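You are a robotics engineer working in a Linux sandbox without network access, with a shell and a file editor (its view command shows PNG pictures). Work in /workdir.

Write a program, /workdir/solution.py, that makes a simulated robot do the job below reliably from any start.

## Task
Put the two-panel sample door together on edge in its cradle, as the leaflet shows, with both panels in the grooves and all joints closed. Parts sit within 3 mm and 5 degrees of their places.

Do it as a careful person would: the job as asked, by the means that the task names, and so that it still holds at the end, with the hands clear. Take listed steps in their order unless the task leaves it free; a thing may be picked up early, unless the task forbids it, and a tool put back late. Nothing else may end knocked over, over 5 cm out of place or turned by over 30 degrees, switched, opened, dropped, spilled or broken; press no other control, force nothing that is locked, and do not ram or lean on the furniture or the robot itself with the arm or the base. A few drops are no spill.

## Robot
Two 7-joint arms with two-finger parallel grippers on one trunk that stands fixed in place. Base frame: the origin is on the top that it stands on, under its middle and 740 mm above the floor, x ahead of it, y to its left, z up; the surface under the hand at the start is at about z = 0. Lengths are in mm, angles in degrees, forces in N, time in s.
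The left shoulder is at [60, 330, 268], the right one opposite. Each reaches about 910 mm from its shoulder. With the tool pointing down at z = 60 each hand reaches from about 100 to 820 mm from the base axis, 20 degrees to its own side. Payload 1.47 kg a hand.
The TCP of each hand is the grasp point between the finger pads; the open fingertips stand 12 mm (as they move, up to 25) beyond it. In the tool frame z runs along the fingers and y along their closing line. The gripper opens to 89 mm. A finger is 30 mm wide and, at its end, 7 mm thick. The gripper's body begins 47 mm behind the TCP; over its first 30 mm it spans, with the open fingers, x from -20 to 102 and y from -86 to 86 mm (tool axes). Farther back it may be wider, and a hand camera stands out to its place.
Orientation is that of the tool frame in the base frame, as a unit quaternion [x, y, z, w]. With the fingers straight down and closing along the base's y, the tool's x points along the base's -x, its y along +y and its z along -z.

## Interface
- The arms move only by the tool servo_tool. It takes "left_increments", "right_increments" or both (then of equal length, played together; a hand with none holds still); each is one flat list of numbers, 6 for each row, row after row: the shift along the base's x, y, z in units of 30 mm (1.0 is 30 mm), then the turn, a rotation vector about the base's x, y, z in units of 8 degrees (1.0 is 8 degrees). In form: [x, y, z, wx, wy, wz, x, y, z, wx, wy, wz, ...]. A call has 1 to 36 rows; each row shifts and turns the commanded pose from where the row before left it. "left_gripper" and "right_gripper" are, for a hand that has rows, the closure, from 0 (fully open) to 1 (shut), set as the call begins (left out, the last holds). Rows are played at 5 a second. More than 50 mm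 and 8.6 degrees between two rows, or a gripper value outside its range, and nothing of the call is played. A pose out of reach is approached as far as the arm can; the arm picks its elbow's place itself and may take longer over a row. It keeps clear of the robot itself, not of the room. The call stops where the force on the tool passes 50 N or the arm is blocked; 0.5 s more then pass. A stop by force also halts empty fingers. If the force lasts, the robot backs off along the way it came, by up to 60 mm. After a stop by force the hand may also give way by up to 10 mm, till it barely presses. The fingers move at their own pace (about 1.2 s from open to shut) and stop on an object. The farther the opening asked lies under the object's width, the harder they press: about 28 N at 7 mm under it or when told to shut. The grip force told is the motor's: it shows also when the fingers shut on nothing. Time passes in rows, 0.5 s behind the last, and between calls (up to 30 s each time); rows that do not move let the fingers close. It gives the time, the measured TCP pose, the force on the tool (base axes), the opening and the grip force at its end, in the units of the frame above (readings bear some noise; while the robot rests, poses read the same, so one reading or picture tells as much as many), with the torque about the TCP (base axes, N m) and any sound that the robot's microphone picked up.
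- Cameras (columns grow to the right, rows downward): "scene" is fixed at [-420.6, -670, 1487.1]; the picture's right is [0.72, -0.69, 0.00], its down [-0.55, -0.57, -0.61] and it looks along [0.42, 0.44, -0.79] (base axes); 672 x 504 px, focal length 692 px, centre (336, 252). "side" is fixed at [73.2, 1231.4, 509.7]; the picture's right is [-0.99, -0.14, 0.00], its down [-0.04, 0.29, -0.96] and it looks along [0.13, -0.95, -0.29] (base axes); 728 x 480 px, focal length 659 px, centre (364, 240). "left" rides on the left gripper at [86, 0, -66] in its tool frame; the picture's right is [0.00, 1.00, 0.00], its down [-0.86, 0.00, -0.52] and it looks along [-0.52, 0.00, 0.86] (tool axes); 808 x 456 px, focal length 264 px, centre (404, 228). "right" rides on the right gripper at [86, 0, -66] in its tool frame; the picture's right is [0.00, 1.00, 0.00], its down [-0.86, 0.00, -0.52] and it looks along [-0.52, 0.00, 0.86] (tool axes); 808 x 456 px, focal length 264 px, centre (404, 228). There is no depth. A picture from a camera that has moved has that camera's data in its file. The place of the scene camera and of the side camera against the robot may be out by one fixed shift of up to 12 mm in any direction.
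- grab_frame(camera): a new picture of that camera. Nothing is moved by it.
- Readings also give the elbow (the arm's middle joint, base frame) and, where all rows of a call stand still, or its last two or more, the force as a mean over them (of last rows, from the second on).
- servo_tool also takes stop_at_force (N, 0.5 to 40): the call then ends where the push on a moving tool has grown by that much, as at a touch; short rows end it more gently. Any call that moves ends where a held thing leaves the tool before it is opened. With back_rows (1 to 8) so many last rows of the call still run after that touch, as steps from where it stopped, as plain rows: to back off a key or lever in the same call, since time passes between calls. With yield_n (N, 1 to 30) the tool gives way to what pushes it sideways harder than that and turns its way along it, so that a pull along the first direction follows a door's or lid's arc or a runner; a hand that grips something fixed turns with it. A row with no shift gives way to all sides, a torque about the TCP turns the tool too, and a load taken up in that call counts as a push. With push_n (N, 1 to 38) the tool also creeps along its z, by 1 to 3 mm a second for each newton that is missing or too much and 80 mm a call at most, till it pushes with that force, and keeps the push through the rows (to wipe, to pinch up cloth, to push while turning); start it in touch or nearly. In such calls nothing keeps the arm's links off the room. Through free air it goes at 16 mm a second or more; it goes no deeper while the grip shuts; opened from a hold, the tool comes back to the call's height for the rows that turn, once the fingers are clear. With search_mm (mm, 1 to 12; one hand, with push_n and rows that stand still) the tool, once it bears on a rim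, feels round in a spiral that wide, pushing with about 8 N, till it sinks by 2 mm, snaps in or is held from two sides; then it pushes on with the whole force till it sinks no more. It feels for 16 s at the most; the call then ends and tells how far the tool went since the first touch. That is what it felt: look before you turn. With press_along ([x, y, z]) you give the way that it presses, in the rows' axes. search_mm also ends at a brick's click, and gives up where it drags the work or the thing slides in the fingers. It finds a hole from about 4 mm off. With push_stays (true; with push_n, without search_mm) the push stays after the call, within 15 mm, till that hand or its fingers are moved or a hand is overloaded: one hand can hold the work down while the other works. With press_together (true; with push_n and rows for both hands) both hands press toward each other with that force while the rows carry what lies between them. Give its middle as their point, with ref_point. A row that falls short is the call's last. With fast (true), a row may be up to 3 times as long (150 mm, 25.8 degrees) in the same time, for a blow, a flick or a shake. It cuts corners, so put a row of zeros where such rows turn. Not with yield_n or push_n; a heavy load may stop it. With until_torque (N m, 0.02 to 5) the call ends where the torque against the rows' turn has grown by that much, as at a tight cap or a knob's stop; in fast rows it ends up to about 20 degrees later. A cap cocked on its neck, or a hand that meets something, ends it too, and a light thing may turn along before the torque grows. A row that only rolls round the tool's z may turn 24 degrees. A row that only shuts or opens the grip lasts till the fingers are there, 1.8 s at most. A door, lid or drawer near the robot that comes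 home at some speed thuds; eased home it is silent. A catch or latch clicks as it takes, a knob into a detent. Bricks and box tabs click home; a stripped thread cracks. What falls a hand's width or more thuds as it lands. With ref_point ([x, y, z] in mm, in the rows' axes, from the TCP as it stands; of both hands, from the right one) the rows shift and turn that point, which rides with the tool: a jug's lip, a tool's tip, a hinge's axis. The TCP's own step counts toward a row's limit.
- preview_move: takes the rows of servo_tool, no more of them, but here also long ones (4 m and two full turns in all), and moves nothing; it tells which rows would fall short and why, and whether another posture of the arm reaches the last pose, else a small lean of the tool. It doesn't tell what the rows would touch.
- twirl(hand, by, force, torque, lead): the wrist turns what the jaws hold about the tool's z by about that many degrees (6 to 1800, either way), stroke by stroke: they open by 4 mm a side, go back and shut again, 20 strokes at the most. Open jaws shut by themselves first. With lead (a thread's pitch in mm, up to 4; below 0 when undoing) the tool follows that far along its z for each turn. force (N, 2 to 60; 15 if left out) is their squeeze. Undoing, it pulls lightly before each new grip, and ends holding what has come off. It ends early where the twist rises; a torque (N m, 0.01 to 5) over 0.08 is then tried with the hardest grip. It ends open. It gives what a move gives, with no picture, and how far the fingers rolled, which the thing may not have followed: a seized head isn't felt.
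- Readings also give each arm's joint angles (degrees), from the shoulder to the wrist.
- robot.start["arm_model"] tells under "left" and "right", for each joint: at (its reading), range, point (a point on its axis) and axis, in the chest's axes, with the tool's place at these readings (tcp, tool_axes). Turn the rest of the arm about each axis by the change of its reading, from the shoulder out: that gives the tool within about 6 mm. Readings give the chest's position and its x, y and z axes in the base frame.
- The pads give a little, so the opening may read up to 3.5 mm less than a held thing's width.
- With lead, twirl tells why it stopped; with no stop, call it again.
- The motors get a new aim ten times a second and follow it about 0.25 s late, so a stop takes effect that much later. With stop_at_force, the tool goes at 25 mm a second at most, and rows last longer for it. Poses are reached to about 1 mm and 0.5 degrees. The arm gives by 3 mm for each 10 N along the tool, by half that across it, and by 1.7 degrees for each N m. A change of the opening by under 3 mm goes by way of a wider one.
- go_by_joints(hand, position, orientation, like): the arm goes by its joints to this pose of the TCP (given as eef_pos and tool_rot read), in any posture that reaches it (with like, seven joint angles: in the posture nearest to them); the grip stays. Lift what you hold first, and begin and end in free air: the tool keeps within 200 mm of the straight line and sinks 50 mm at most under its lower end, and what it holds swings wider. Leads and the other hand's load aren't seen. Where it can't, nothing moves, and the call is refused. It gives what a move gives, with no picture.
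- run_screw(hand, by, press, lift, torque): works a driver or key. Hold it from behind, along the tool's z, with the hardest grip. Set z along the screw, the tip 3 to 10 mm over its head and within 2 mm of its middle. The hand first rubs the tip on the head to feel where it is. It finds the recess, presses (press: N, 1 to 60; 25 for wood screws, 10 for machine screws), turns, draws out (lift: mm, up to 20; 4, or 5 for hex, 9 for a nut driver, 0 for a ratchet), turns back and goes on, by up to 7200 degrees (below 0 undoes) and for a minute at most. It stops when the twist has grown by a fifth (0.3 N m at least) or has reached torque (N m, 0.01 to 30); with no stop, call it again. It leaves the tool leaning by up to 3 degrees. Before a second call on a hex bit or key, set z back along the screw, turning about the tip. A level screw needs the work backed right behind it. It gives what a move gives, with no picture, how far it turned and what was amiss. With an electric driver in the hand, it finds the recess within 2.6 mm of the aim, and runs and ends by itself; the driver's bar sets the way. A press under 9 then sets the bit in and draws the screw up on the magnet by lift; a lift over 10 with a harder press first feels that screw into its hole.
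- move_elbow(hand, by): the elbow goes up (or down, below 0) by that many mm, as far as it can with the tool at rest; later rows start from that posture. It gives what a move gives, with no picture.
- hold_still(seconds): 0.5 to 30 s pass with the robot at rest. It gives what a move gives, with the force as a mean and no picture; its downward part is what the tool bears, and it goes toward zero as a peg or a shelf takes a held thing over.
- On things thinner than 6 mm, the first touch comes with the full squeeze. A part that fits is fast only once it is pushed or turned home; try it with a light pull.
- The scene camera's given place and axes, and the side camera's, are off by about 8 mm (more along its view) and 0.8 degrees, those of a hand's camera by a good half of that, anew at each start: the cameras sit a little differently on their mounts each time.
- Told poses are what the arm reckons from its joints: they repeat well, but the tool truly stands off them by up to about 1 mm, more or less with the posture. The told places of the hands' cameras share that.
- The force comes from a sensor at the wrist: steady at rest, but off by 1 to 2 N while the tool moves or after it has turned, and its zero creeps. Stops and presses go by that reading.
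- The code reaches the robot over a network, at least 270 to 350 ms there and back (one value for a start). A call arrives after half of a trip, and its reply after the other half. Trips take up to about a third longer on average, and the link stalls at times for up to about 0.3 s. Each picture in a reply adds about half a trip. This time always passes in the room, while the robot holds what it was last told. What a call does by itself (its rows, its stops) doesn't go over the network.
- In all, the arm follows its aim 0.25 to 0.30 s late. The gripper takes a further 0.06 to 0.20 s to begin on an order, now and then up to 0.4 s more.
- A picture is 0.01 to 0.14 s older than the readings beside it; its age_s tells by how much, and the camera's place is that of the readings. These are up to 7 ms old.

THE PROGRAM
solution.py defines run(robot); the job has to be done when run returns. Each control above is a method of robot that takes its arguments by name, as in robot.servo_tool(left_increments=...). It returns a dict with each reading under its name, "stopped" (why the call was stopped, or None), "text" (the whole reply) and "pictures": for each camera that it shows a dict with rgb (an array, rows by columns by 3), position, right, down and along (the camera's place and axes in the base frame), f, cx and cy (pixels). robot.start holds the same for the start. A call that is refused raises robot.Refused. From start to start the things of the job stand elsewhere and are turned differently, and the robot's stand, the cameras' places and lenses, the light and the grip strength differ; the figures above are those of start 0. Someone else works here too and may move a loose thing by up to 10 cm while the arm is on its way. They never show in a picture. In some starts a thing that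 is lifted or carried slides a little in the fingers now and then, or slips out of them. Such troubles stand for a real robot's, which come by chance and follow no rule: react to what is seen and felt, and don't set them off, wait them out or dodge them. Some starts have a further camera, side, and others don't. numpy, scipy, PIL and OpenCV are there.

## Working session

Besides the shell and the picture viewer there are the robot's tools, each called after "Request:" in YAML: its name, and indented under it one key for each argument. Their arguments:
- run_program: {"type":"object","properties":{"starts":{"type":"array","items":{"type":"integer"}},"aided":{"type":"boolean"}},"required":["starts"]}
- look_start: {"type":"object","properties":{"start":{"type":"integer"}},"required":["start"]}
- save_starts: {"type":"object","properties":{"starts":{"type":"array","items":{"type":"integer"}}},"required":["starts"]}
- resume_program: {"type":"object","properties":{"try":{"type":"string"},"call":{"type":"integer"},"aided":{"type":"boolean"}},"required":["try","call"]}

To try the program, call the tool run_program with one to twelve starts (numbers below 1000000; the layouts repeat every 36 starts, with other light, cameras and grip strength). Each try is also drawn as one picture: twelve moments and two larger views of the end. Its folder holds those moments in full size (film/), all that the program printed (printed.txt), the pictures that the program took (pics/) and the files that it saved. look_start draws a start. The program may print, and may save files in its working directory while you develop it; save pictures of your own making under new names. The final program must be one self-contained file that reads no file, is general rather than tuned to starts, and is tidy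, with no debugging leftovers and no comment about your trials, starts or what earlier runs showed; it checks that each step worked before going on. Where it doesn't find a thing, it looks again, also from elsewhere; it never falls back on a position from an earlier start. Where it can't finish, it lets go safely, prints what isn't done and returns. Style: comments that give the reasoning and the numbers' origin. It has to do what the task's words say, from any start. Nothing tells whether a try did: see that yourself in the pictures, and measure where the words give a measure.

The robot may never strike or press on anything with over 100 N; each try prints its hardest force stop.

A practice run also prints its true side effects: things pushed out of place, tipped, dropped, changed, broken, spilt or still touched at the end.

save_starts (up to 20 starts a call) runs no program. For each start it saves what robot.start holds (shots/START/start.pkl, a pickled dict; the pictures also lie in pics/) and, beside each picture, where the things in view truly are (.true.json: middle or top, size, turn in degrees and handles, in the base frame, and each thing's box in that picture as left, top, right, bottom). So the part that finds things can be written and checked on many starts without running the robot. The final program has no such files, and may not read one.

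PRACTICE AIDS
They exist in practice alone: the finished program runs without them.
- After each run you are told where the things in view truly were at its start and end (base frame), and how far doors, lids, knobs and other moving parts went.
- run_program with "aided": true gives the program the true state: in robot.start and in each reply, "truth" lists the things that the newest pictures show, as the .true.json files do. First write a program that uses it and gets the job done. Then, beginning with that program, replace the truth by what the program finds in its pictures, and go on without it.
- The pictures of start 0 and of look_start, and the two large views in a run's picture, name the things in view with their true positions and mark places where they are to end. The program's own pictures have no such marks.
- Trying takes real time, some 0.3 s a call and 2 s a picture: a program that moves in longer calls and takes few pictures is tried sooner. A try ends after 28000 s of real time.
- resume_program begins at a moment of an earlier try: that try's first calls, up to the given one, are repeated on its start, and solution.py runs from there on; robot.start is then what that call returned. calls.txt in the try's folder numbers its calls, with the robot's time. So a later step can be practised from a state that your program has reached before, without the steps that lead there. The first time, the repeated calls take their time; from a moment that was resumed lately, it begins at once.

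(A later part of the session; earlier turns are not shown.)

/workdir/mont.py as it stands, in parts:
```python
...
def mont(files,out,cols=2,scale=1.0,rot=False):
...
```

View /workdir/v/a.png

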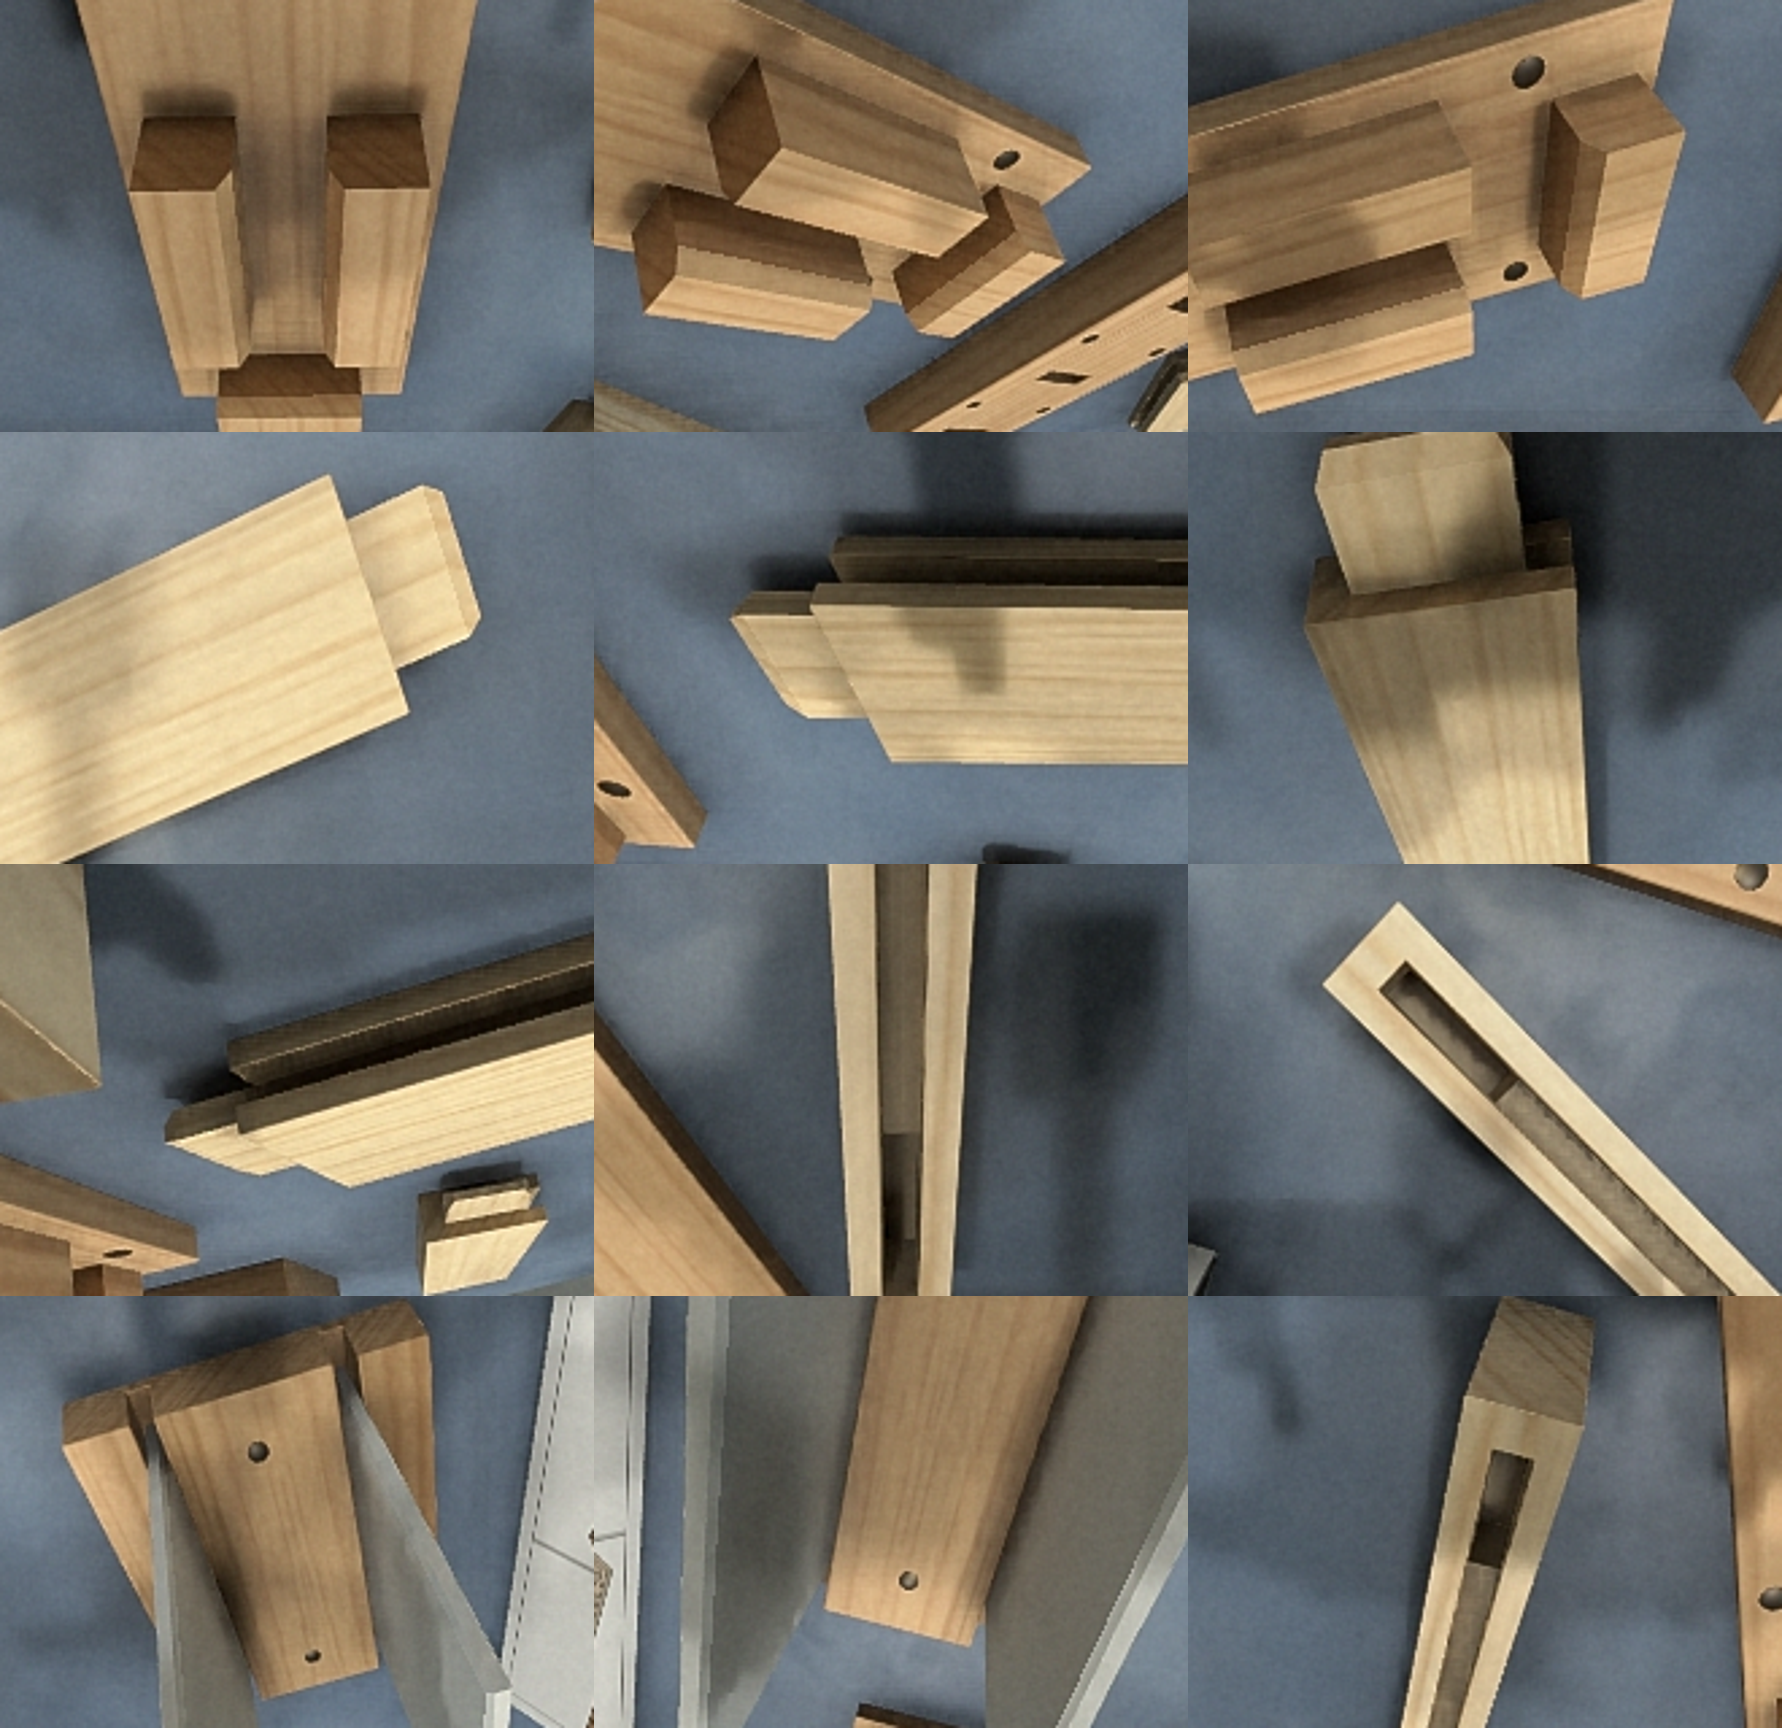

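```bash
cd /workdir; mkdir -p meas; cat > meas/m.py <<'EOF'
import numpy as np, cv2, pickle, itertools
from scipy.spatial import ConvexHull
from scipy.spatial.transform import Rotation as Rot
np.set_printoptions(precision=2,suppress=True,linewidth=200)
def pose(p=(0,0,0),R=np.eye(3)):
    T=np.eye(4); T[:3,:3]=R; T[:3,3]=p; return T
def ex(v): return pose(v[:3],Rot.from_rotvec(v[3:]).as_matrix())
def ap(T,P): return P@T[:3,:3].T+T[:3,3]
def rz(a): return Rot.from_euler('z',a,degrees=True).as_matrix()
def rx(a): return Rot.from_euler('x',a,degrees=True).as_matrix()
def box(x,y,z): return np.array(list(itertools.product(x,y,z)),float)
def pm(a): return (-a,a)
class Shape:
    def __init__(s,solids,step=3):
        s.planes=[]; E=[]
        for v in solids:
            eq=np.unique(np.round(ConvexHull(v).equations,5),axis=0); s.planes.append(eq)
            v=np.unique(v,axis=0)
            on=np.abs(v@eq[:,:3].T+eq[:,3])<1e-2
            for i,j in itertools.combinations(range(len(v)),2):
                if (on[i]&on[j]).sum()>=2: E.append((v[i],v[j]))
        P=[];D=[];O=[];I=[]; s.E=E
        for k,(a,b) in enumerate(E):
            L=np.linalg.norm(b-a); d=(b-a)/L; n=int((L-2)/step)+1
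            if L<3: continue
            p=a+np.outer(1+(np.arange(n)+.5)/n*(L-2),d)
            u=np.cross(d,[.3,.5,.81]); u/=np.linalg.norm(u); t=np.arange(48)*np.pi/24
            ring=np.outer(np.cos(t),u)+np.outer(np.sin(t),np.cross(d,u))
            out=~s.inside(p[:,None]+.1*ring); m=out.sum(1); ok=(m>0)&(np.abs(m-24)>1)
            o=out@ring; o/=np.linalg.norm(o,axis=1)[:,None]+1e-9
            P+=list(p[ok]); O+=list(o[ok]); D+=[d]*ok.sum(); I+=[k]*ok.sum()
        s.P,s.D,s.O,s.I=map(np.array,(P,D,O,I))
    def inside(s,P): return np.any([(P@e[:,:3].T+e[:,3]<1e-4).all(-1) for e in s.planes],0)
    def hides(s,c,P):
        hid=np.zeros(len(P),bool)
        for e in s.planes:
            a=e[:,:3]@c+e[:,3]; d=(P-c)@e[:,:3].T; d[d==0]=1e-12; t=-a/d
            hid|=np.maximum(np.where(d<0,t,0).max(1),0)<np.minimum(np.where(d>0,t,1).min(1),1)
        return hid
class View:
    def __init__(s,p,mount):
        s.img=p['rgb'].astype(np.float32); s.told=pose(p['position'],Rot.from_matrix(np.c_[p['right'],p['down'],p['along']]).as_matrix())
        s.f=p['f']; s.c=np.array([p['cx'],p['cy']])-.5; s.mount=mount; s.tw=np.zeros(6)
    @property
    def T(s): return s.told@ex(s.mount[:6]+s.tw)
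    def proj(s,P):
        Q=ap(np.linalg.inv(s.T),P); x=Q[:,:2]/np.maximum(Q[:,2:],1e-3)
        return s.c+s.mount[8:10]+s.f*x*(1+s.mount[6]+s.mount[7]*np.minimum(4,(x*x).sum(1))[:,None]),Q
def visible(v,b,bodies):
    sh,T=b; P=ap(T,sh.P); uv,Q=v.proj(P)
    ok=(Q[:,2]>20)&(uv[:,0]>4)&(uv[:,0]<803)&(uv[:,1]>4)&(uv[:,1]<451)
    x=np.abs(uv[:,0]-404); ok&=~((uv[:,1]>260)&(x>90)&(x<165+(uv[:,1]-260)*.85))
    i=np.where(ok)[0]; Po=ap(T,sh.P[i]+.2*sh.O[i]); hid=np.zeros(len(i),bool)
    for s2,T2 in bodies:
        Ti=np.linalg.inv(T2); hid|=s2.hides(ap(Ti,v.T[:3,3]),ap(Ti,Po))
    return i[~hid]
def measure(v,b,i,rng):
    sh,T=b; P=ap(T,sh.P[i]); uv,Q=v.proj(P); t=v.proj(P+sh.D[i]@T[:3,:3].T)[0]-uv
    t/=np.linalg.norm(t,axis=1)[:,None]; n=t[:,::-1]*[1,-1]
    k=np.arange(-rng-1.5,rng+1.51,.5)
    pr=0
    for a in (-1,0,1):
        m=(uv[:,None]+k[None,:,None]*n[:,None]+a*t[:,None]).astype(np.float32)
        pr=pr+cv2.remap(v.img,m[...,0],m[...,1],cv2.INTER_CUBIC,borderMode=cv2.BORDER_REPLICATE)/3
    g=np.linalg.norm(pr[:,2:]-pr[:,:-2],axis=2); k=k[2:-2]
    c=g[:,1:-1]; pk=(c>=g[:,2:])&(c>g[:,:-2])
    sc=pk*np.minimum(c,50)*np.exp(-(k/rng)**2); j=sc.argmax(1); r=np.arange(len(i))
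    a,m,z=g[r,j],g[r,j+1],g[r,j+2]; off=k[j]+.25*(a-z)/np.minimum(a-2*m+z,-1e-6)
    w=np.clip((m-12)/30,0,1)*pk[r,j]; off=np.where(w>0,off,0)
    x=Q[:,:2]/Q[:,2:]; nx=(n*x).sum(1)
    gc=np.c_[n,-nx]*v.f/Q[:,2:]
    return off,w,gc,Q,np.c_[v.f*nx,v.f*nx*(x*x).sum(1),n]
def fit(views,bodies,mount,rngs,priors,lens=1e-6,tws=(.5,.1)):
    nb=len(bodies); N=10+6*nb+6*len(views)
    vis={(a,c):visible(v,b,bodies) for a,v in enumerate(views) for c,b in enumerate(bodies)}
    for rng in rngs:
        H=np.zeros((N,N)); G=np.zeros(N); rec=[]; res=[]
        for (a,c),i in vis.items():
            if not len(i): continue
            v=views[a]; sh,T=bodies[c]
            off,w,gc,Q,Jl=measure(v,bodies[c],i,rng)
            gb=gc@v.T[:3,:3].T@T[:3,:3]; rec.append((c,sh.I[i],gb,off,w)); res+=list(off[w>.9])
            w=w/(1+(off/(rng/3))**2)**2*.3
            Jc=-np.c_[gc,np.cross(Q,gc)]
            J=np.c_[Jc,Jl,gb,np.cross(sh.P[i],gb),Jc]; ix=np.r_[0:10,10+6*c:16+6*c,10+6*nb+6*a:16+6*nb+6*a]
            H[np.ix_(ix,ix)]+=J.T@(J*w[:,None]); G[ix]+=J.T@(w*off)
        sg=np.r_[[5]*3,[.01]*3,lens,lens,lens*300,lens*300,np.concatenate(priors),([tws[0]]*3+[np.radians(tws[1])]*3)*len(views)]
        x0=np.r_[mount,np.zeros(6*nb),np.concatenate([v.tw for v in views])]
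        d=np.linalg.solve(H+np.diag(sg**-2.),G-x0/sg**2)
        mount+=d[:10]
        for c,b in enumerate(bodies): b[1]=b[1]@ex(d[10+6*c:16+6*c])
        for a,v in enumerate(views): v.tw+=d[10+6*nb+6*a:16+6*nb+6*a]
    print('median px',np.median(np.abs(res)),len(res))
    return rec
def report(rec,bodies,c,minw=8):
    sh=bodies[c][0]; I,g,off,w=[np.concatenate([r[k] for r in rec if r[0]==c]) for k in (1,2,3,4)]
    out=[]
    for k,(a,b) in enumerate(sh.E):
        m=I==k
        if w[m].sum()<minw: continue
        d=np.zeros(3)
        for it in range(8):
            ww=w[m]/(1+((off[m]-g[m]@d)/(2 if it<3 else .6))**2)**2
            H=g[m].T@(g[m]*ww[:,None])+np.eye(3)*1; d=np.linalg.solve(H,g[m].T@(ww*off[m]))
        if ww.sum()<minw: continue
        out.append('('+' '.join('%.0f..%.0f'%(a[j],b[j]) if abs(a[j]-b[j])>.1 else '%.2f'%(a[j]+d[j]) for j in range(3))+')n%d'%ww.sum())
    print(' '.join(out))
def draw(v,bodies,z=2):
    im=cv2.resize(v.img.astype(np.uint8),None,fx=z,fy=z,interpolation=cv2.INTER_CUBIC)
    for b in bodies:
        for u in v.proj(ap(b[1],b[0].P[visible(v,b,bodies)]))[0]:
            cv2.circle(im,tuple(int(round(x)) for x in (u+.5)*z-.5),1,(255,0,0),-1)
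    return im
def cradle(bx=40,by=198,bz=12,y0=88,y1=148,x0=10,x1=30,top=37,cw=4,ch=7,e0=171,e1=191,ew=22,etop=37):
    S=[box(pm(bx),pm(by),(0,bz))]
    for sy in (-1,1):
        for sx in (-1,1): S.append(np.r_[box((x0,),(y0,y1),(bz,top-ch)),box((x0+cw,),(y0,y1),(top,)),box((x1,),(y0,y1),(bz,top))]*[sx,sy,1])
        S.append(np.r_[box(pm(ew),(e0,),(bz,etop-ch)),box(pm(ew),(e0+cw,),(etop,)),box(pm(ew),(e1,),(bz,etop))]*[1,sy,1])
    return Shape(S)
def block(bx=85,by=34,top=26,sw=3.75,sl=15,p=60):
    S=[box(pm(bx),(sl,by),(0,top)),box(pm(bx),(-sl,-by),(0,top))]
    xs=[-bx,-p-sw,-p+sw,-sw,sw,p-sw,p+sw,bx]
    return Shape(S+[box(xs[i:i+2],pm(sl),(0,top)) for i in (0,2,4,6)])
def rack(bx=60,by=70,top=26,sw=3.5,p=35,fl=6):
    return Shape([box(pm(bx),pm(by),(0,fl))]+[box(x,pm(by),(fl,top)) for x in ((-bx,-p-sw),(-p+sw,p-sw),(p+sw,bx))])
def stile(g=3.75,gd=8,md=24,ml=15,p=147.5):
    S=[box((g,9.5),pm(170),pm(22.5)),box((-g,-9.5),pm(170),pm(22.5)),box(pm(g),pm(p+ml),(-22.5,22.5-md))]
    for s in (-1,1): S+=[box(pm(g),(s*(p+ml),s*170),pm(22.5)),box(pm(g),(s*ml,s*(p-ml)),(22.5-md,22.5-gd))]
    return Shape(S)
def rail(sides,sh=64,g=3.75,gd=8,tw=14.5,tt=3.4,c=4,cx=1.5,cy=2):
    S=[box((g,9.5),pm(22.5),pm(sh)),box((-g,-9.5),pm(22.5),pm(sh)),box(pm(g),(-22.5+gd*(-1 in sides),22.5-gd*(1 in sides)),pm(sh))]
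    for s in (-1,1): S.append(np.r_[box(pm(tt),pm(tw),(sh,86-c)),box(pm(tt-cx),pm(tw-cy),(86,))]*[1,1,s])
    return Shape(S,2)
EOF
cat > meas/r1.py <<'EOF'
import sys; sys.path+=['.','meas']
from m import *; from mont import mont
s=pickle.load(open('runs/005_start3/shots.pkl','rb')); mount=np.zeros(10)
views=[View(g['pictures'][h],mount) for h,st,g in s][:31]
B=[[cradle(),pose((320,0,0))],[block(),pose((350,300,0))],[rack(),pose((355,-300,0))],[stile(),pose((474,148,22.5),rz(-118+90))],[stile(),pose((195,-136,22.5),rz(-8)@rx(180))],
 [rail([-1]),pose((161,120,9.5),rz(8)@Rot.from_euler('y',90,degrees=True).as_matrix())],[rail([]),pose((210,305,9.5),rz(168+90)@Rot.from_euler('y',90,degrees=True).as_matrix())]]
e=1e-4
pr=[[3,3,e,e,e,.02]]*5+[[e,3,3,.02,e,e]]*2
fit(views,B,mount,[12,12,8,8,6],[[e]*6]*7,tws=(.01,.001))
rec=fit(views,B,mount,[6,5,4,4,3,3],pr,tws=(.1,.02))
print(mount[:3],np.degrees(mount[3:6]),mount[6:])
for b in B: print(b[1][:3,3])
pickle.dump((mount,[v.tw for v in views],[b[1] for b in B]),open('meas/state.pkl','wb'))
mont([draw(views[i],B) for i in (3,5)],'v/a.png',1)
EOF
time python3 meas/r1.py
```

```text
median px 0.9746118318289518 36361
median px 0.3543630689382553 31886
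[-0.89 -1.03  0.53] [ 0.18 -0.47  0.45] [ 0. -0.  0.  0.]
[321.43   0.35  -0.  ]
[348.45 301.23  -0.  ]
[ 353.44 -299.58    0.  ]
[474.06 147.93  22.5 ]
[ 194.45 -135.78   22.5 ]
[160.82 120.17   9.5 ]
[209.71 304.36   9.5 ]
real	0m6.430s
user	0m6.352s
sys	0m0.247s
```

View /workdir/v/a.png

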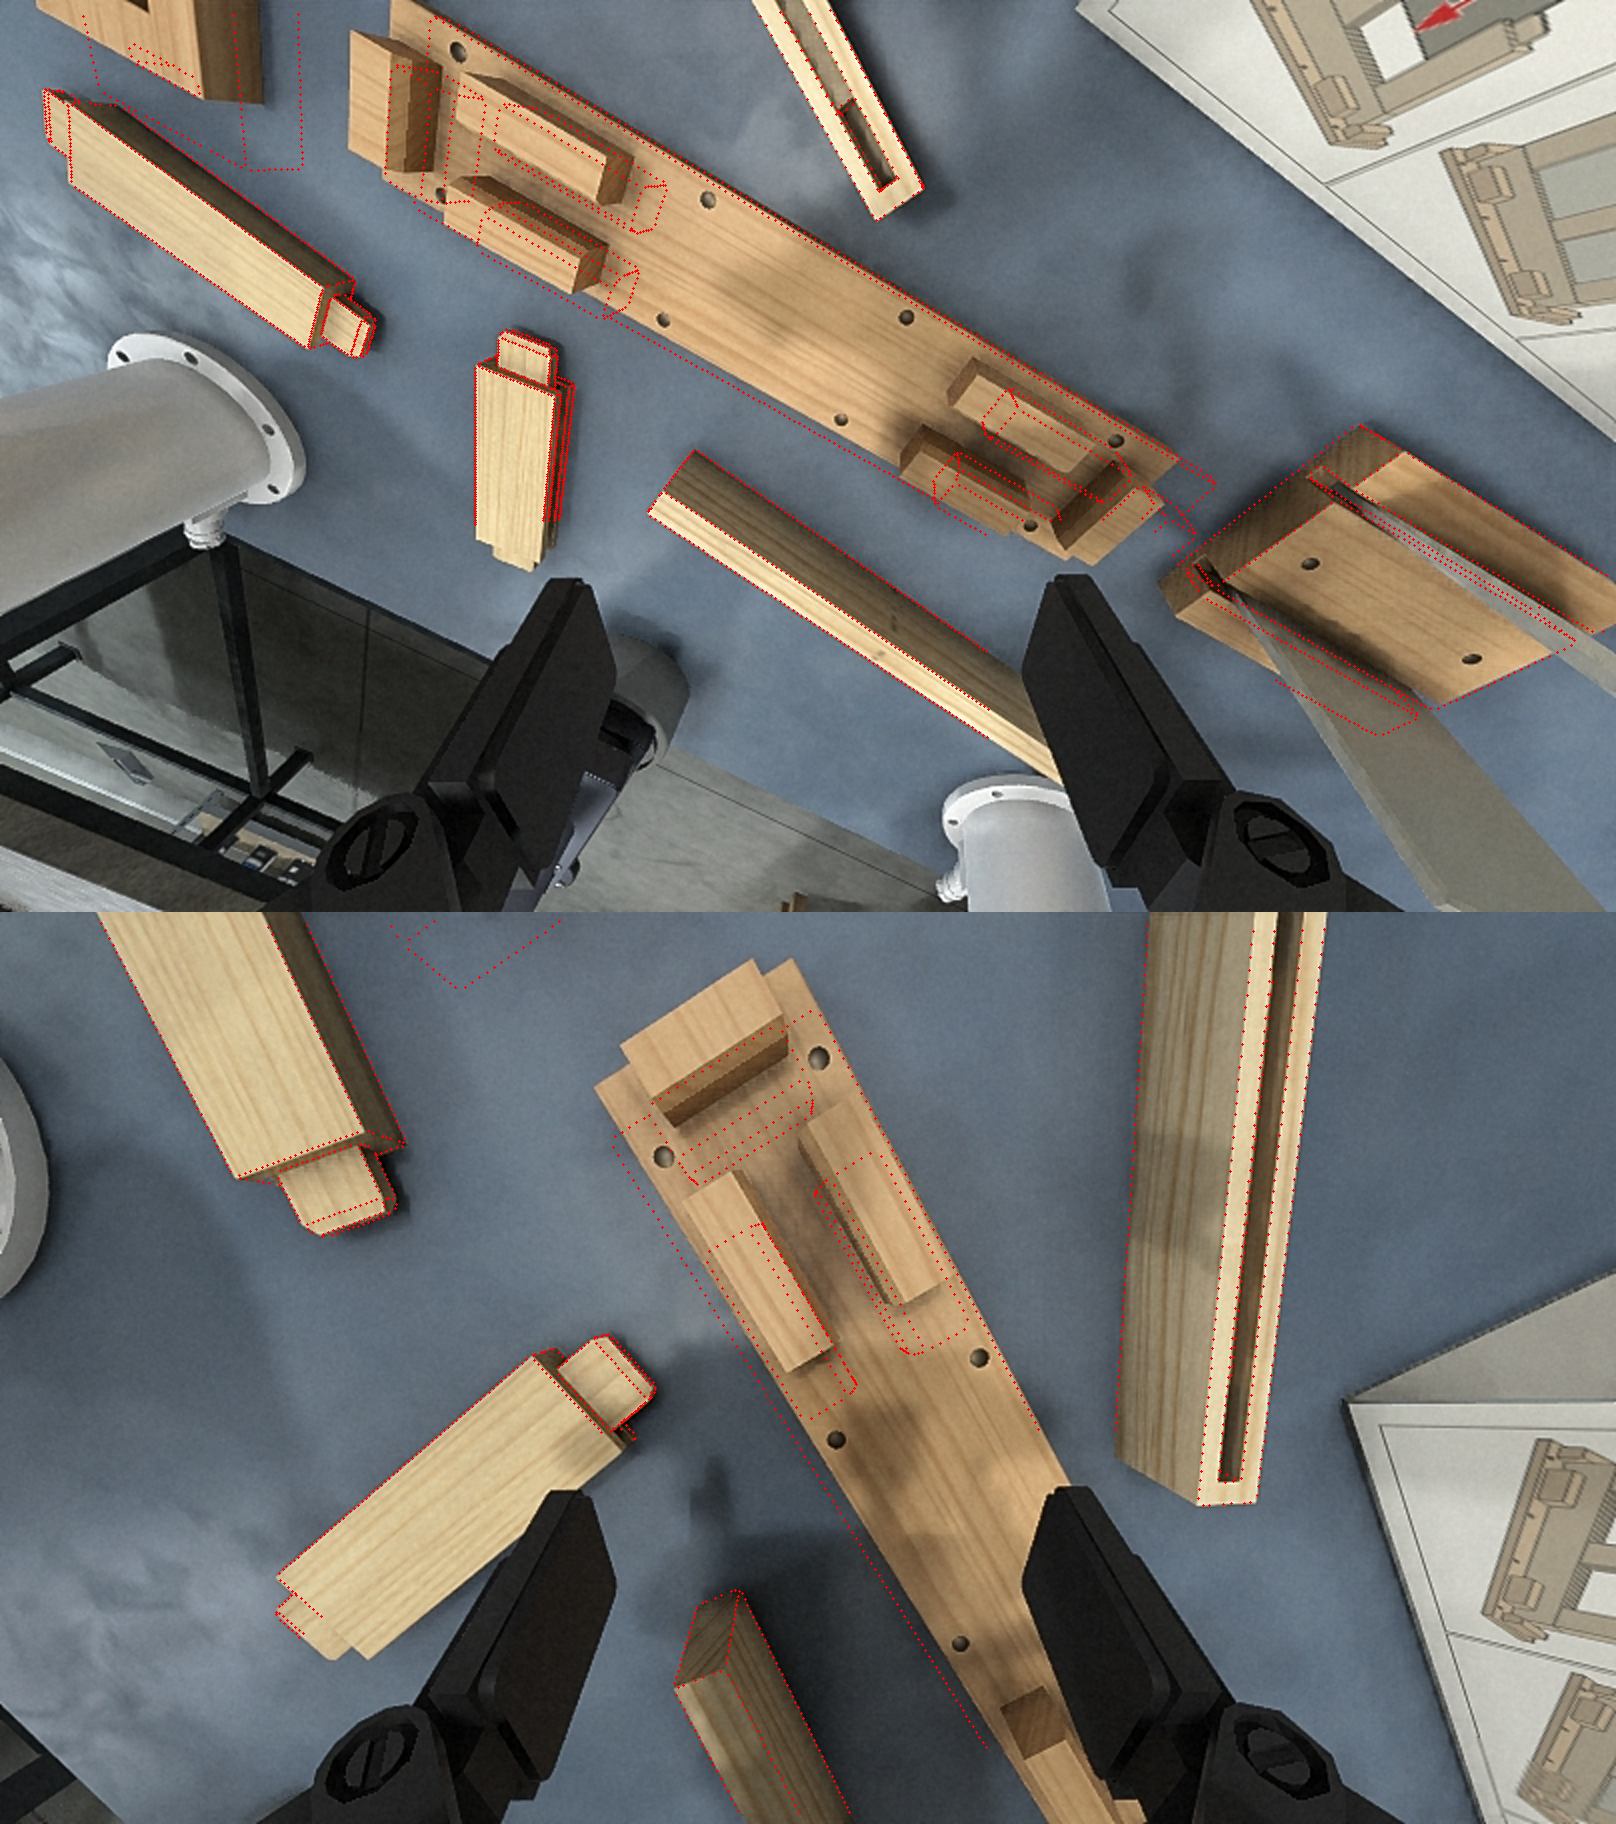

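```bash
cd /workdir; cat > meas/r2.py <<'EOF'
import sys; sys.path+=['.','meas']
from m import *; from mont import mont
s=pickle.load(open('runs/005_start3/shots.pkl','rb')); mount,tw,Ts=pickle.load(open('meas/state.pkl','rb'))
views=[View(g['pictures'][h],mount) for h,st,g in s][:31]
B=[[cradle(bx=38,by=196,y0=90,y1=150),pose((320,20,0))],[block(),pose((350,330,0))],[rack(),pose((355,-300,0))],[stile(),Ts[3]],[stile(),Ts[4]],
 [rail([-1]),Ts[5]],[rail([]),Ts[6]]]
e=1e-4
pr=[[3,3,e,e,e,.02]]*5+[[e,3,3,.02,e,e]]*2
rec=fit(views,B,mount,[6,5,4,4,4,4],pr,tws=(.3,.05))
print(mount[:3],np.degrees(mount[3:6]),mount[6:])
for b in B: print(b[1][:3,3])
for c in (1,2,3,5): report(rec,B,c,20); print()
rec=[(r[0],)+tuple(x[r[1]<50] for x in r[1:]) for r in rec]
report(rec,B,0,20)
EOF
time python3 meas/r2.py
```

```text
median px 0.3918818049132824 36126
[-0.91 -1.01  0.21] [ 0.16 -0.45  0.45] [ 0. -0.  0.  0.]
[321.55  19.32   0.  ]
[347.99 326.22   0.  ]
[ 356.82 -300.2    -0.  ]
[474.19 147.82  22.5 ]
[ 194.15 -136.     22.5 ]
[160.58 120.2    9.5 ]
[209.37 304.61   9.5 ]
(-85..85 29.54 26.31)n397 (-85..85 -36.83 -1.75)n136 (-85..85 -32.66 24.42)n91 (84.52 -34..-15 26.36)n25 (-63.56 -15..15 25.87)n112 (84.23 -15..15 26.11)n94

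(-59.83 -70..70 0.46)n82 (-60..60 69.67 0.09)n99 (-59.94 -70..70 25.49)n267 (-60..-38 -69.94 25.75)n30 (-60..-38 69.93 25.52)n50 (-37.93 -70..70 6.12)n54 (-38.14 -70..70 25.65)n132 (-37.82 69.72 6..26)n35 (-30.58 -70..70 6.35)n27 (-30.15 -70..70 25.49)n200 (-32..32 -70.00 25.77)n119 (-30.37 69.87 6..26)n25 (-32..32 69.82 25.55)n172 (32.70 -70..70 5.87)n33 (30.04 -70..70 23.43)n66 (33.43 70.77 6..26)n21 (37.51 -70..70 5.67)n25 (37.80 -70..70 24.37)n28 (38..60 69.90 25.58)n30 (59.06 -70..70 25.68)n46

(3.50 -170..170 22.50)n1108 (4..10 -170.20 22.54)n23 (9.47 -170.04 -22..22)n71 (9.39 -170..170 -21.69)n135 (9.63 -170..170 22.55)n1220 (-9.57 -170.00 -22..22)n80 (-9.46 -170..170 -22.06)n389 (-9.58 -170..170 22.49)n1263 (-10..-4 -170.17 22.54)n22 (-9.68 170.25 -22..22)n44 (-3.57 -170..170 22.53)n1194 (-4.15 -162..162 -1.41)n33 (4.08 -162..162 -1.45)n21 (-4..4 -170.13 22.46)n22 (-3.85 -162.63 -22..22)n29 (-4..4 -162.51 22.56)n23 (-3.80 -132..-15 14.80)n195 (3.73 -132..-15 14.28)n260 (-3.87 15..132 14.15)n150 (3.68 15..132 14.55)n170

(4.27 -21.98 -64..64)n298 (9.33 -22.46 -64..64)n323 (9.57 -22..22 64.26)n33 (-9.37 -22.49 -64..64)n820 (-9.65 -22..22 -65.05)n127 (-9.46 -22..22 64.61)n312 (-9.49 22.49 -64..64)n851 (-3.63 -22.43 -64..64)n575 (-3.74 -22..22 64.57)n29 (-4..4 22.11 64.68)n20 (3.69 -13.76 -64..64)n118 (-3.14 -14.63 -82..-64)n48 (-2.94 -14..14 -84.39)n60 (-3.17 14.60 -82..-64)n51 (-1.63 -12..12 -86.38)n92 (-3.38 -14.68 64..82)n152 (-3.60 -14..14 64.80)n138 (-3.54 -14..14 81.77)n81 (-3..-2 -14..-12 82..86)n33 (-3.48 14.57 64..82)n149 (-3..-2 14..12 82..86)n32 (-1.70 -12..12 85.84)n198 (1.44 -12..12 85.76)n81 (3.17 -14.61 64..82)n110

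(-34.64 -196..196 0.80)n79 (-38..38 -194.60 0.54)n74 (-34.59 -196..196 11.45)n729 (-38..38 -194.60 11.55)n97 (-38..38 195.36 12.23)n87 (40.52 -196..196 7.09)n374 (40.39 -196..196 11.70)n372 (-27.52 -150..-90 12.88)n50 (-28.28 -150..-90 37.57)n59 (-11.78 -150..-90 36.55)n52 (-10.55 -150..-90 10.03)n61 (-9.93 -150..-90 31.75)n93 (13.12 -150..-90 11.76)n57 (12.79 -150..-90 30.13)n117 (15.79 -150..-90 36.37)n145 (32.35 -150..-90 11.86)n32 (33.17 -150..-90 36.20)n117 (-22..22 -189.96 12.30)n48 (-22..22 -189.92 34.16)n123 (-22..22 -173.66 34.28)n122 (-19.41 -171.36 12..30)n21
real	0m2.350s
user	0m2.371s
sys	0m0.184s
```

```bash
cd /workdir; cat > meas/r2.py <<'EOF'
import sys; sys.path+=['.','meas']
from m import *; from mont import mont
s=pickle.load(open('runs/005_start3/shots.pkl','rb')); mount,tw,Ts=pickle.load(open('meas/state.pkl','rb'))
views=[View(g['pictures'][h],mount) for h,st,g in s][:31]
def panel(c=4,cx=1.5,cy=.01): return Shape([np.r_[box(pm(3),pm(58),pm(72-c)),box(pm(3-cx),pm(58-cy),pm(72))]])
ry=lambda a:Rot.from_euler('y',a,degrees=True).as_matrix()
B=[[cradle(bx=37.5,by=195,y0=90,y1=150,top=36,ch=6,etop=36,e0=170.5,e1=190.5),pose((324,20,0))],[block(bx=90,by=32),pose((354,325,0))],[rack(sw=3.8),pose((357,-300,0))],[stile(g=3.7),Ts[3]],[stile(g=3.7),Ts[4]],
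 [rail([-1],sh=65),Ts[5]],[rail([],sh=65),Ts[6]],[panel(),pose((320,-300,78),ry(-2))],[panel(),pose((390,-300,78),ry(-2))]]
e=1e-4
pr=[[3,3,e,e,e,.02]]*5+[[e,3,3,.02,e,e]]*2+[[3,3,.3,e,.02,.01]]*2
rec=fit(views,B,mount,[6,5,4,4,4,4,3,3,3,3],pr,tws=(.3,.05))
rec=fit(views,B,mount,[3,3,3,3],pr,tws=(.3,.05),lens=.01)
print(mount[:3],np.degrees(mount[3:6]),mount[6:]*[1000,1000,1,1], np.std([v.tw for v in views],0)*[1,1,1,57,57,57])
for b in B: print(b[1][:3,3],Rot.from_matrix(b[1][:3,:3]).as_rotvec(degrees=True))
for c in (1,2,5,7): report(rec,B,c,20); print()
rec=[(r[0],)+tuple(x[r[1]<58] for x in r[1:]) for r in rec]
report(rec,B,0,20)
pickle.dump((mount,[v.tw for v in views],[b[1] for b in B]),open('meas/state2.pkl','wb'))
mont([draw(views[i],B,3)[y:y+700,x:x+900] for i,x,y in ((11,750,0),(27,800,100),(6,900,100),(28,800,100))],'v/a.png',2)
EOF
time python3 meas/r2.py
```

```text
median px 0.22883321344852448 39706
median px 0.22314342111349106 39600
[-0.94 -0.97  0.26] [ 0.06 -0.47  0.49] [ 0.67  0.   -0.02  0.68] [0.11 0.17 0.17 0.03 0.02 0.03]
[324.76  19.79   0.  ] [0.   0.   0.02]
[350.87 323.76  -0.  ] [ 0.01  0.   -0.01]
[ 357.44 -299.82   -0.  ] [-0.   -0.   -0.09]
[474.04 147.75  22.5 ] [  0.02  -0.02 -28.14]
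[ 194.42 -135.82   22.5 ] [179.57 -12.33   0.01]
[160.44 120.15   9.5 ] [-6.66 89.81  6.67]
[209.84 304.82   9.5 ] [ 77.85  63.35 -77.81]
[ 319.67 -300.17   79.1 ] [ 0.   -1.87 -0.01]
[ 390.55 -301.64   79.58] [ 0.   -1.95 -0.08]
(-90..90 31.71 26.32)n605 (-90..90 -34.66 -1.70)n148 (-90..90 -31.20 25.46)n141 (90.26 -32..-15 25.93)n21 (-65.96 -15..15 25.94)n95 (90.19 -15..15 25.90)n111

(-60.20 -70..70 0.33)n80 (-60..60 69.49 -0.02)n103 (-60.53 -70..70 25.70)n259 (-60..-39 -69.99 25.69)n29 (-60..-39 69.80 25.46)n52 (-38.61 -70..70 25.99)n45 (-38.74 69.94 6..26)n45 (-30.88 -70..70 6.18)n37 (-30.67 -70..70 25.89)n234 (-31..31 -69.91 25.66)n125 (-31.12 69.89 6..26)n31 (-31..31 69.70 25.47)n179 (31.80 -70..70 26.23)n25 (32.64 70.48 6..26)n31 (39..60 69.81 25.57)n35 (59.61 -70..70 25.35)n53

(4.24 -22.05 -65..65)n302 (3.90 -22..22 65.21)n27 (9.33 -22.40 -65..65)n346 (9.44 -22..22 64.80)n35 (-9.38 -22.47 -65..65)n843 (-9.32 -22..22 -65.04)n134 (-9.28 -22..22 64.89)n348 (-9.47 22.45 -65..65)n879 (-3.71 -22.47 -65..65)n580 (-3.79 -22..22 65.07)n33 (-4..4 22.40 64.81)n22 (3.62 -13.77 -65..65)n125 (-3.19 -14.62 -82..-65)n45 (-2.70 -14..14 -84.30)n51 (-3.21 14.56 -82..-65)n48 (-1.47 -12..12 -86.24)n98 (-3.32 -14.64 65..82)n139 (-3.50 -14..14 65.13)n147 (-3.36 -14..14 82.05)n106 (-3..-2 -14..-12 82..86)n34 (-3.38 14.61 65..82)n139 (-3..-2 14..12 82..86)n35 (-1.59 -12..12 86.12)n228 (1.61 -12..12 85.98)n91 (3.23 -14.56 65..82)n100

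(-1.90 -58.08 -68..68)n52 (-2.64 -58..58 69.09)n136 (-2.62 56.11 -68..68)n123 (-1.70 -58..58 71.74)n209 (2.16 -58..58 71.81)n211 (2.57 -58.27 -68..68)n96 (3.02 -58..58 68.35)n142 (2.57 58.52 -68..68)n153

(-37.53 -195..195 0.18)n290 (-38..38 -194.66 0.59)n79 (-37.88 -195..195 11.59)n1581 (-38..38 -194.65 11.57)n119 (-38..38 195.11 11.75)n119 (37.65 -195..195 0.31)n402 (37.70 -195..195 11.84)n1556 (37.66 194.84 0..12)n20 (-29.88 -150..-90 12.04)n75 (-30.12 -150..-90 36.19)n163 (-12.95 -150..-90 36.23)n222 (-9.83 -150..-90 12.23)n131 (-9.68 -150..-90 30.45)n126 (10.12 -150..-90 11.95)n99 (9.77 -150..-90 30.15)n156 (12.86 -150..-90 36.22)n192 (29.78 -149.79 12..36)n23 (29.91 -150..-90 12.13)n82 (30.00 -150..-90 36.23)n201 (-21.81 -189.99 12..36)n30 (-22..22 -190.07 12.38)n51 (-22.05 -190..-174 34.58)n37 (-22..22 -189.96 34.07)n154 (-22..22 -173.70 34.13)n142 (-21.92 -170.45 12..30)n26 (-22..22 -170.55 12.04)n73 (-22..22 -170.63 27.95)n93 (22.06 -189.81 12..36)n40 (21.89 -190..-170 11.99)n23 (21.92 -190..-174 34.37)n51 (21.96 -170.44 12..30)n35 (-30.11 89.22 12..36)n31
real	0m6.318s
user	0m6.339s
sys	0m0.192s
```

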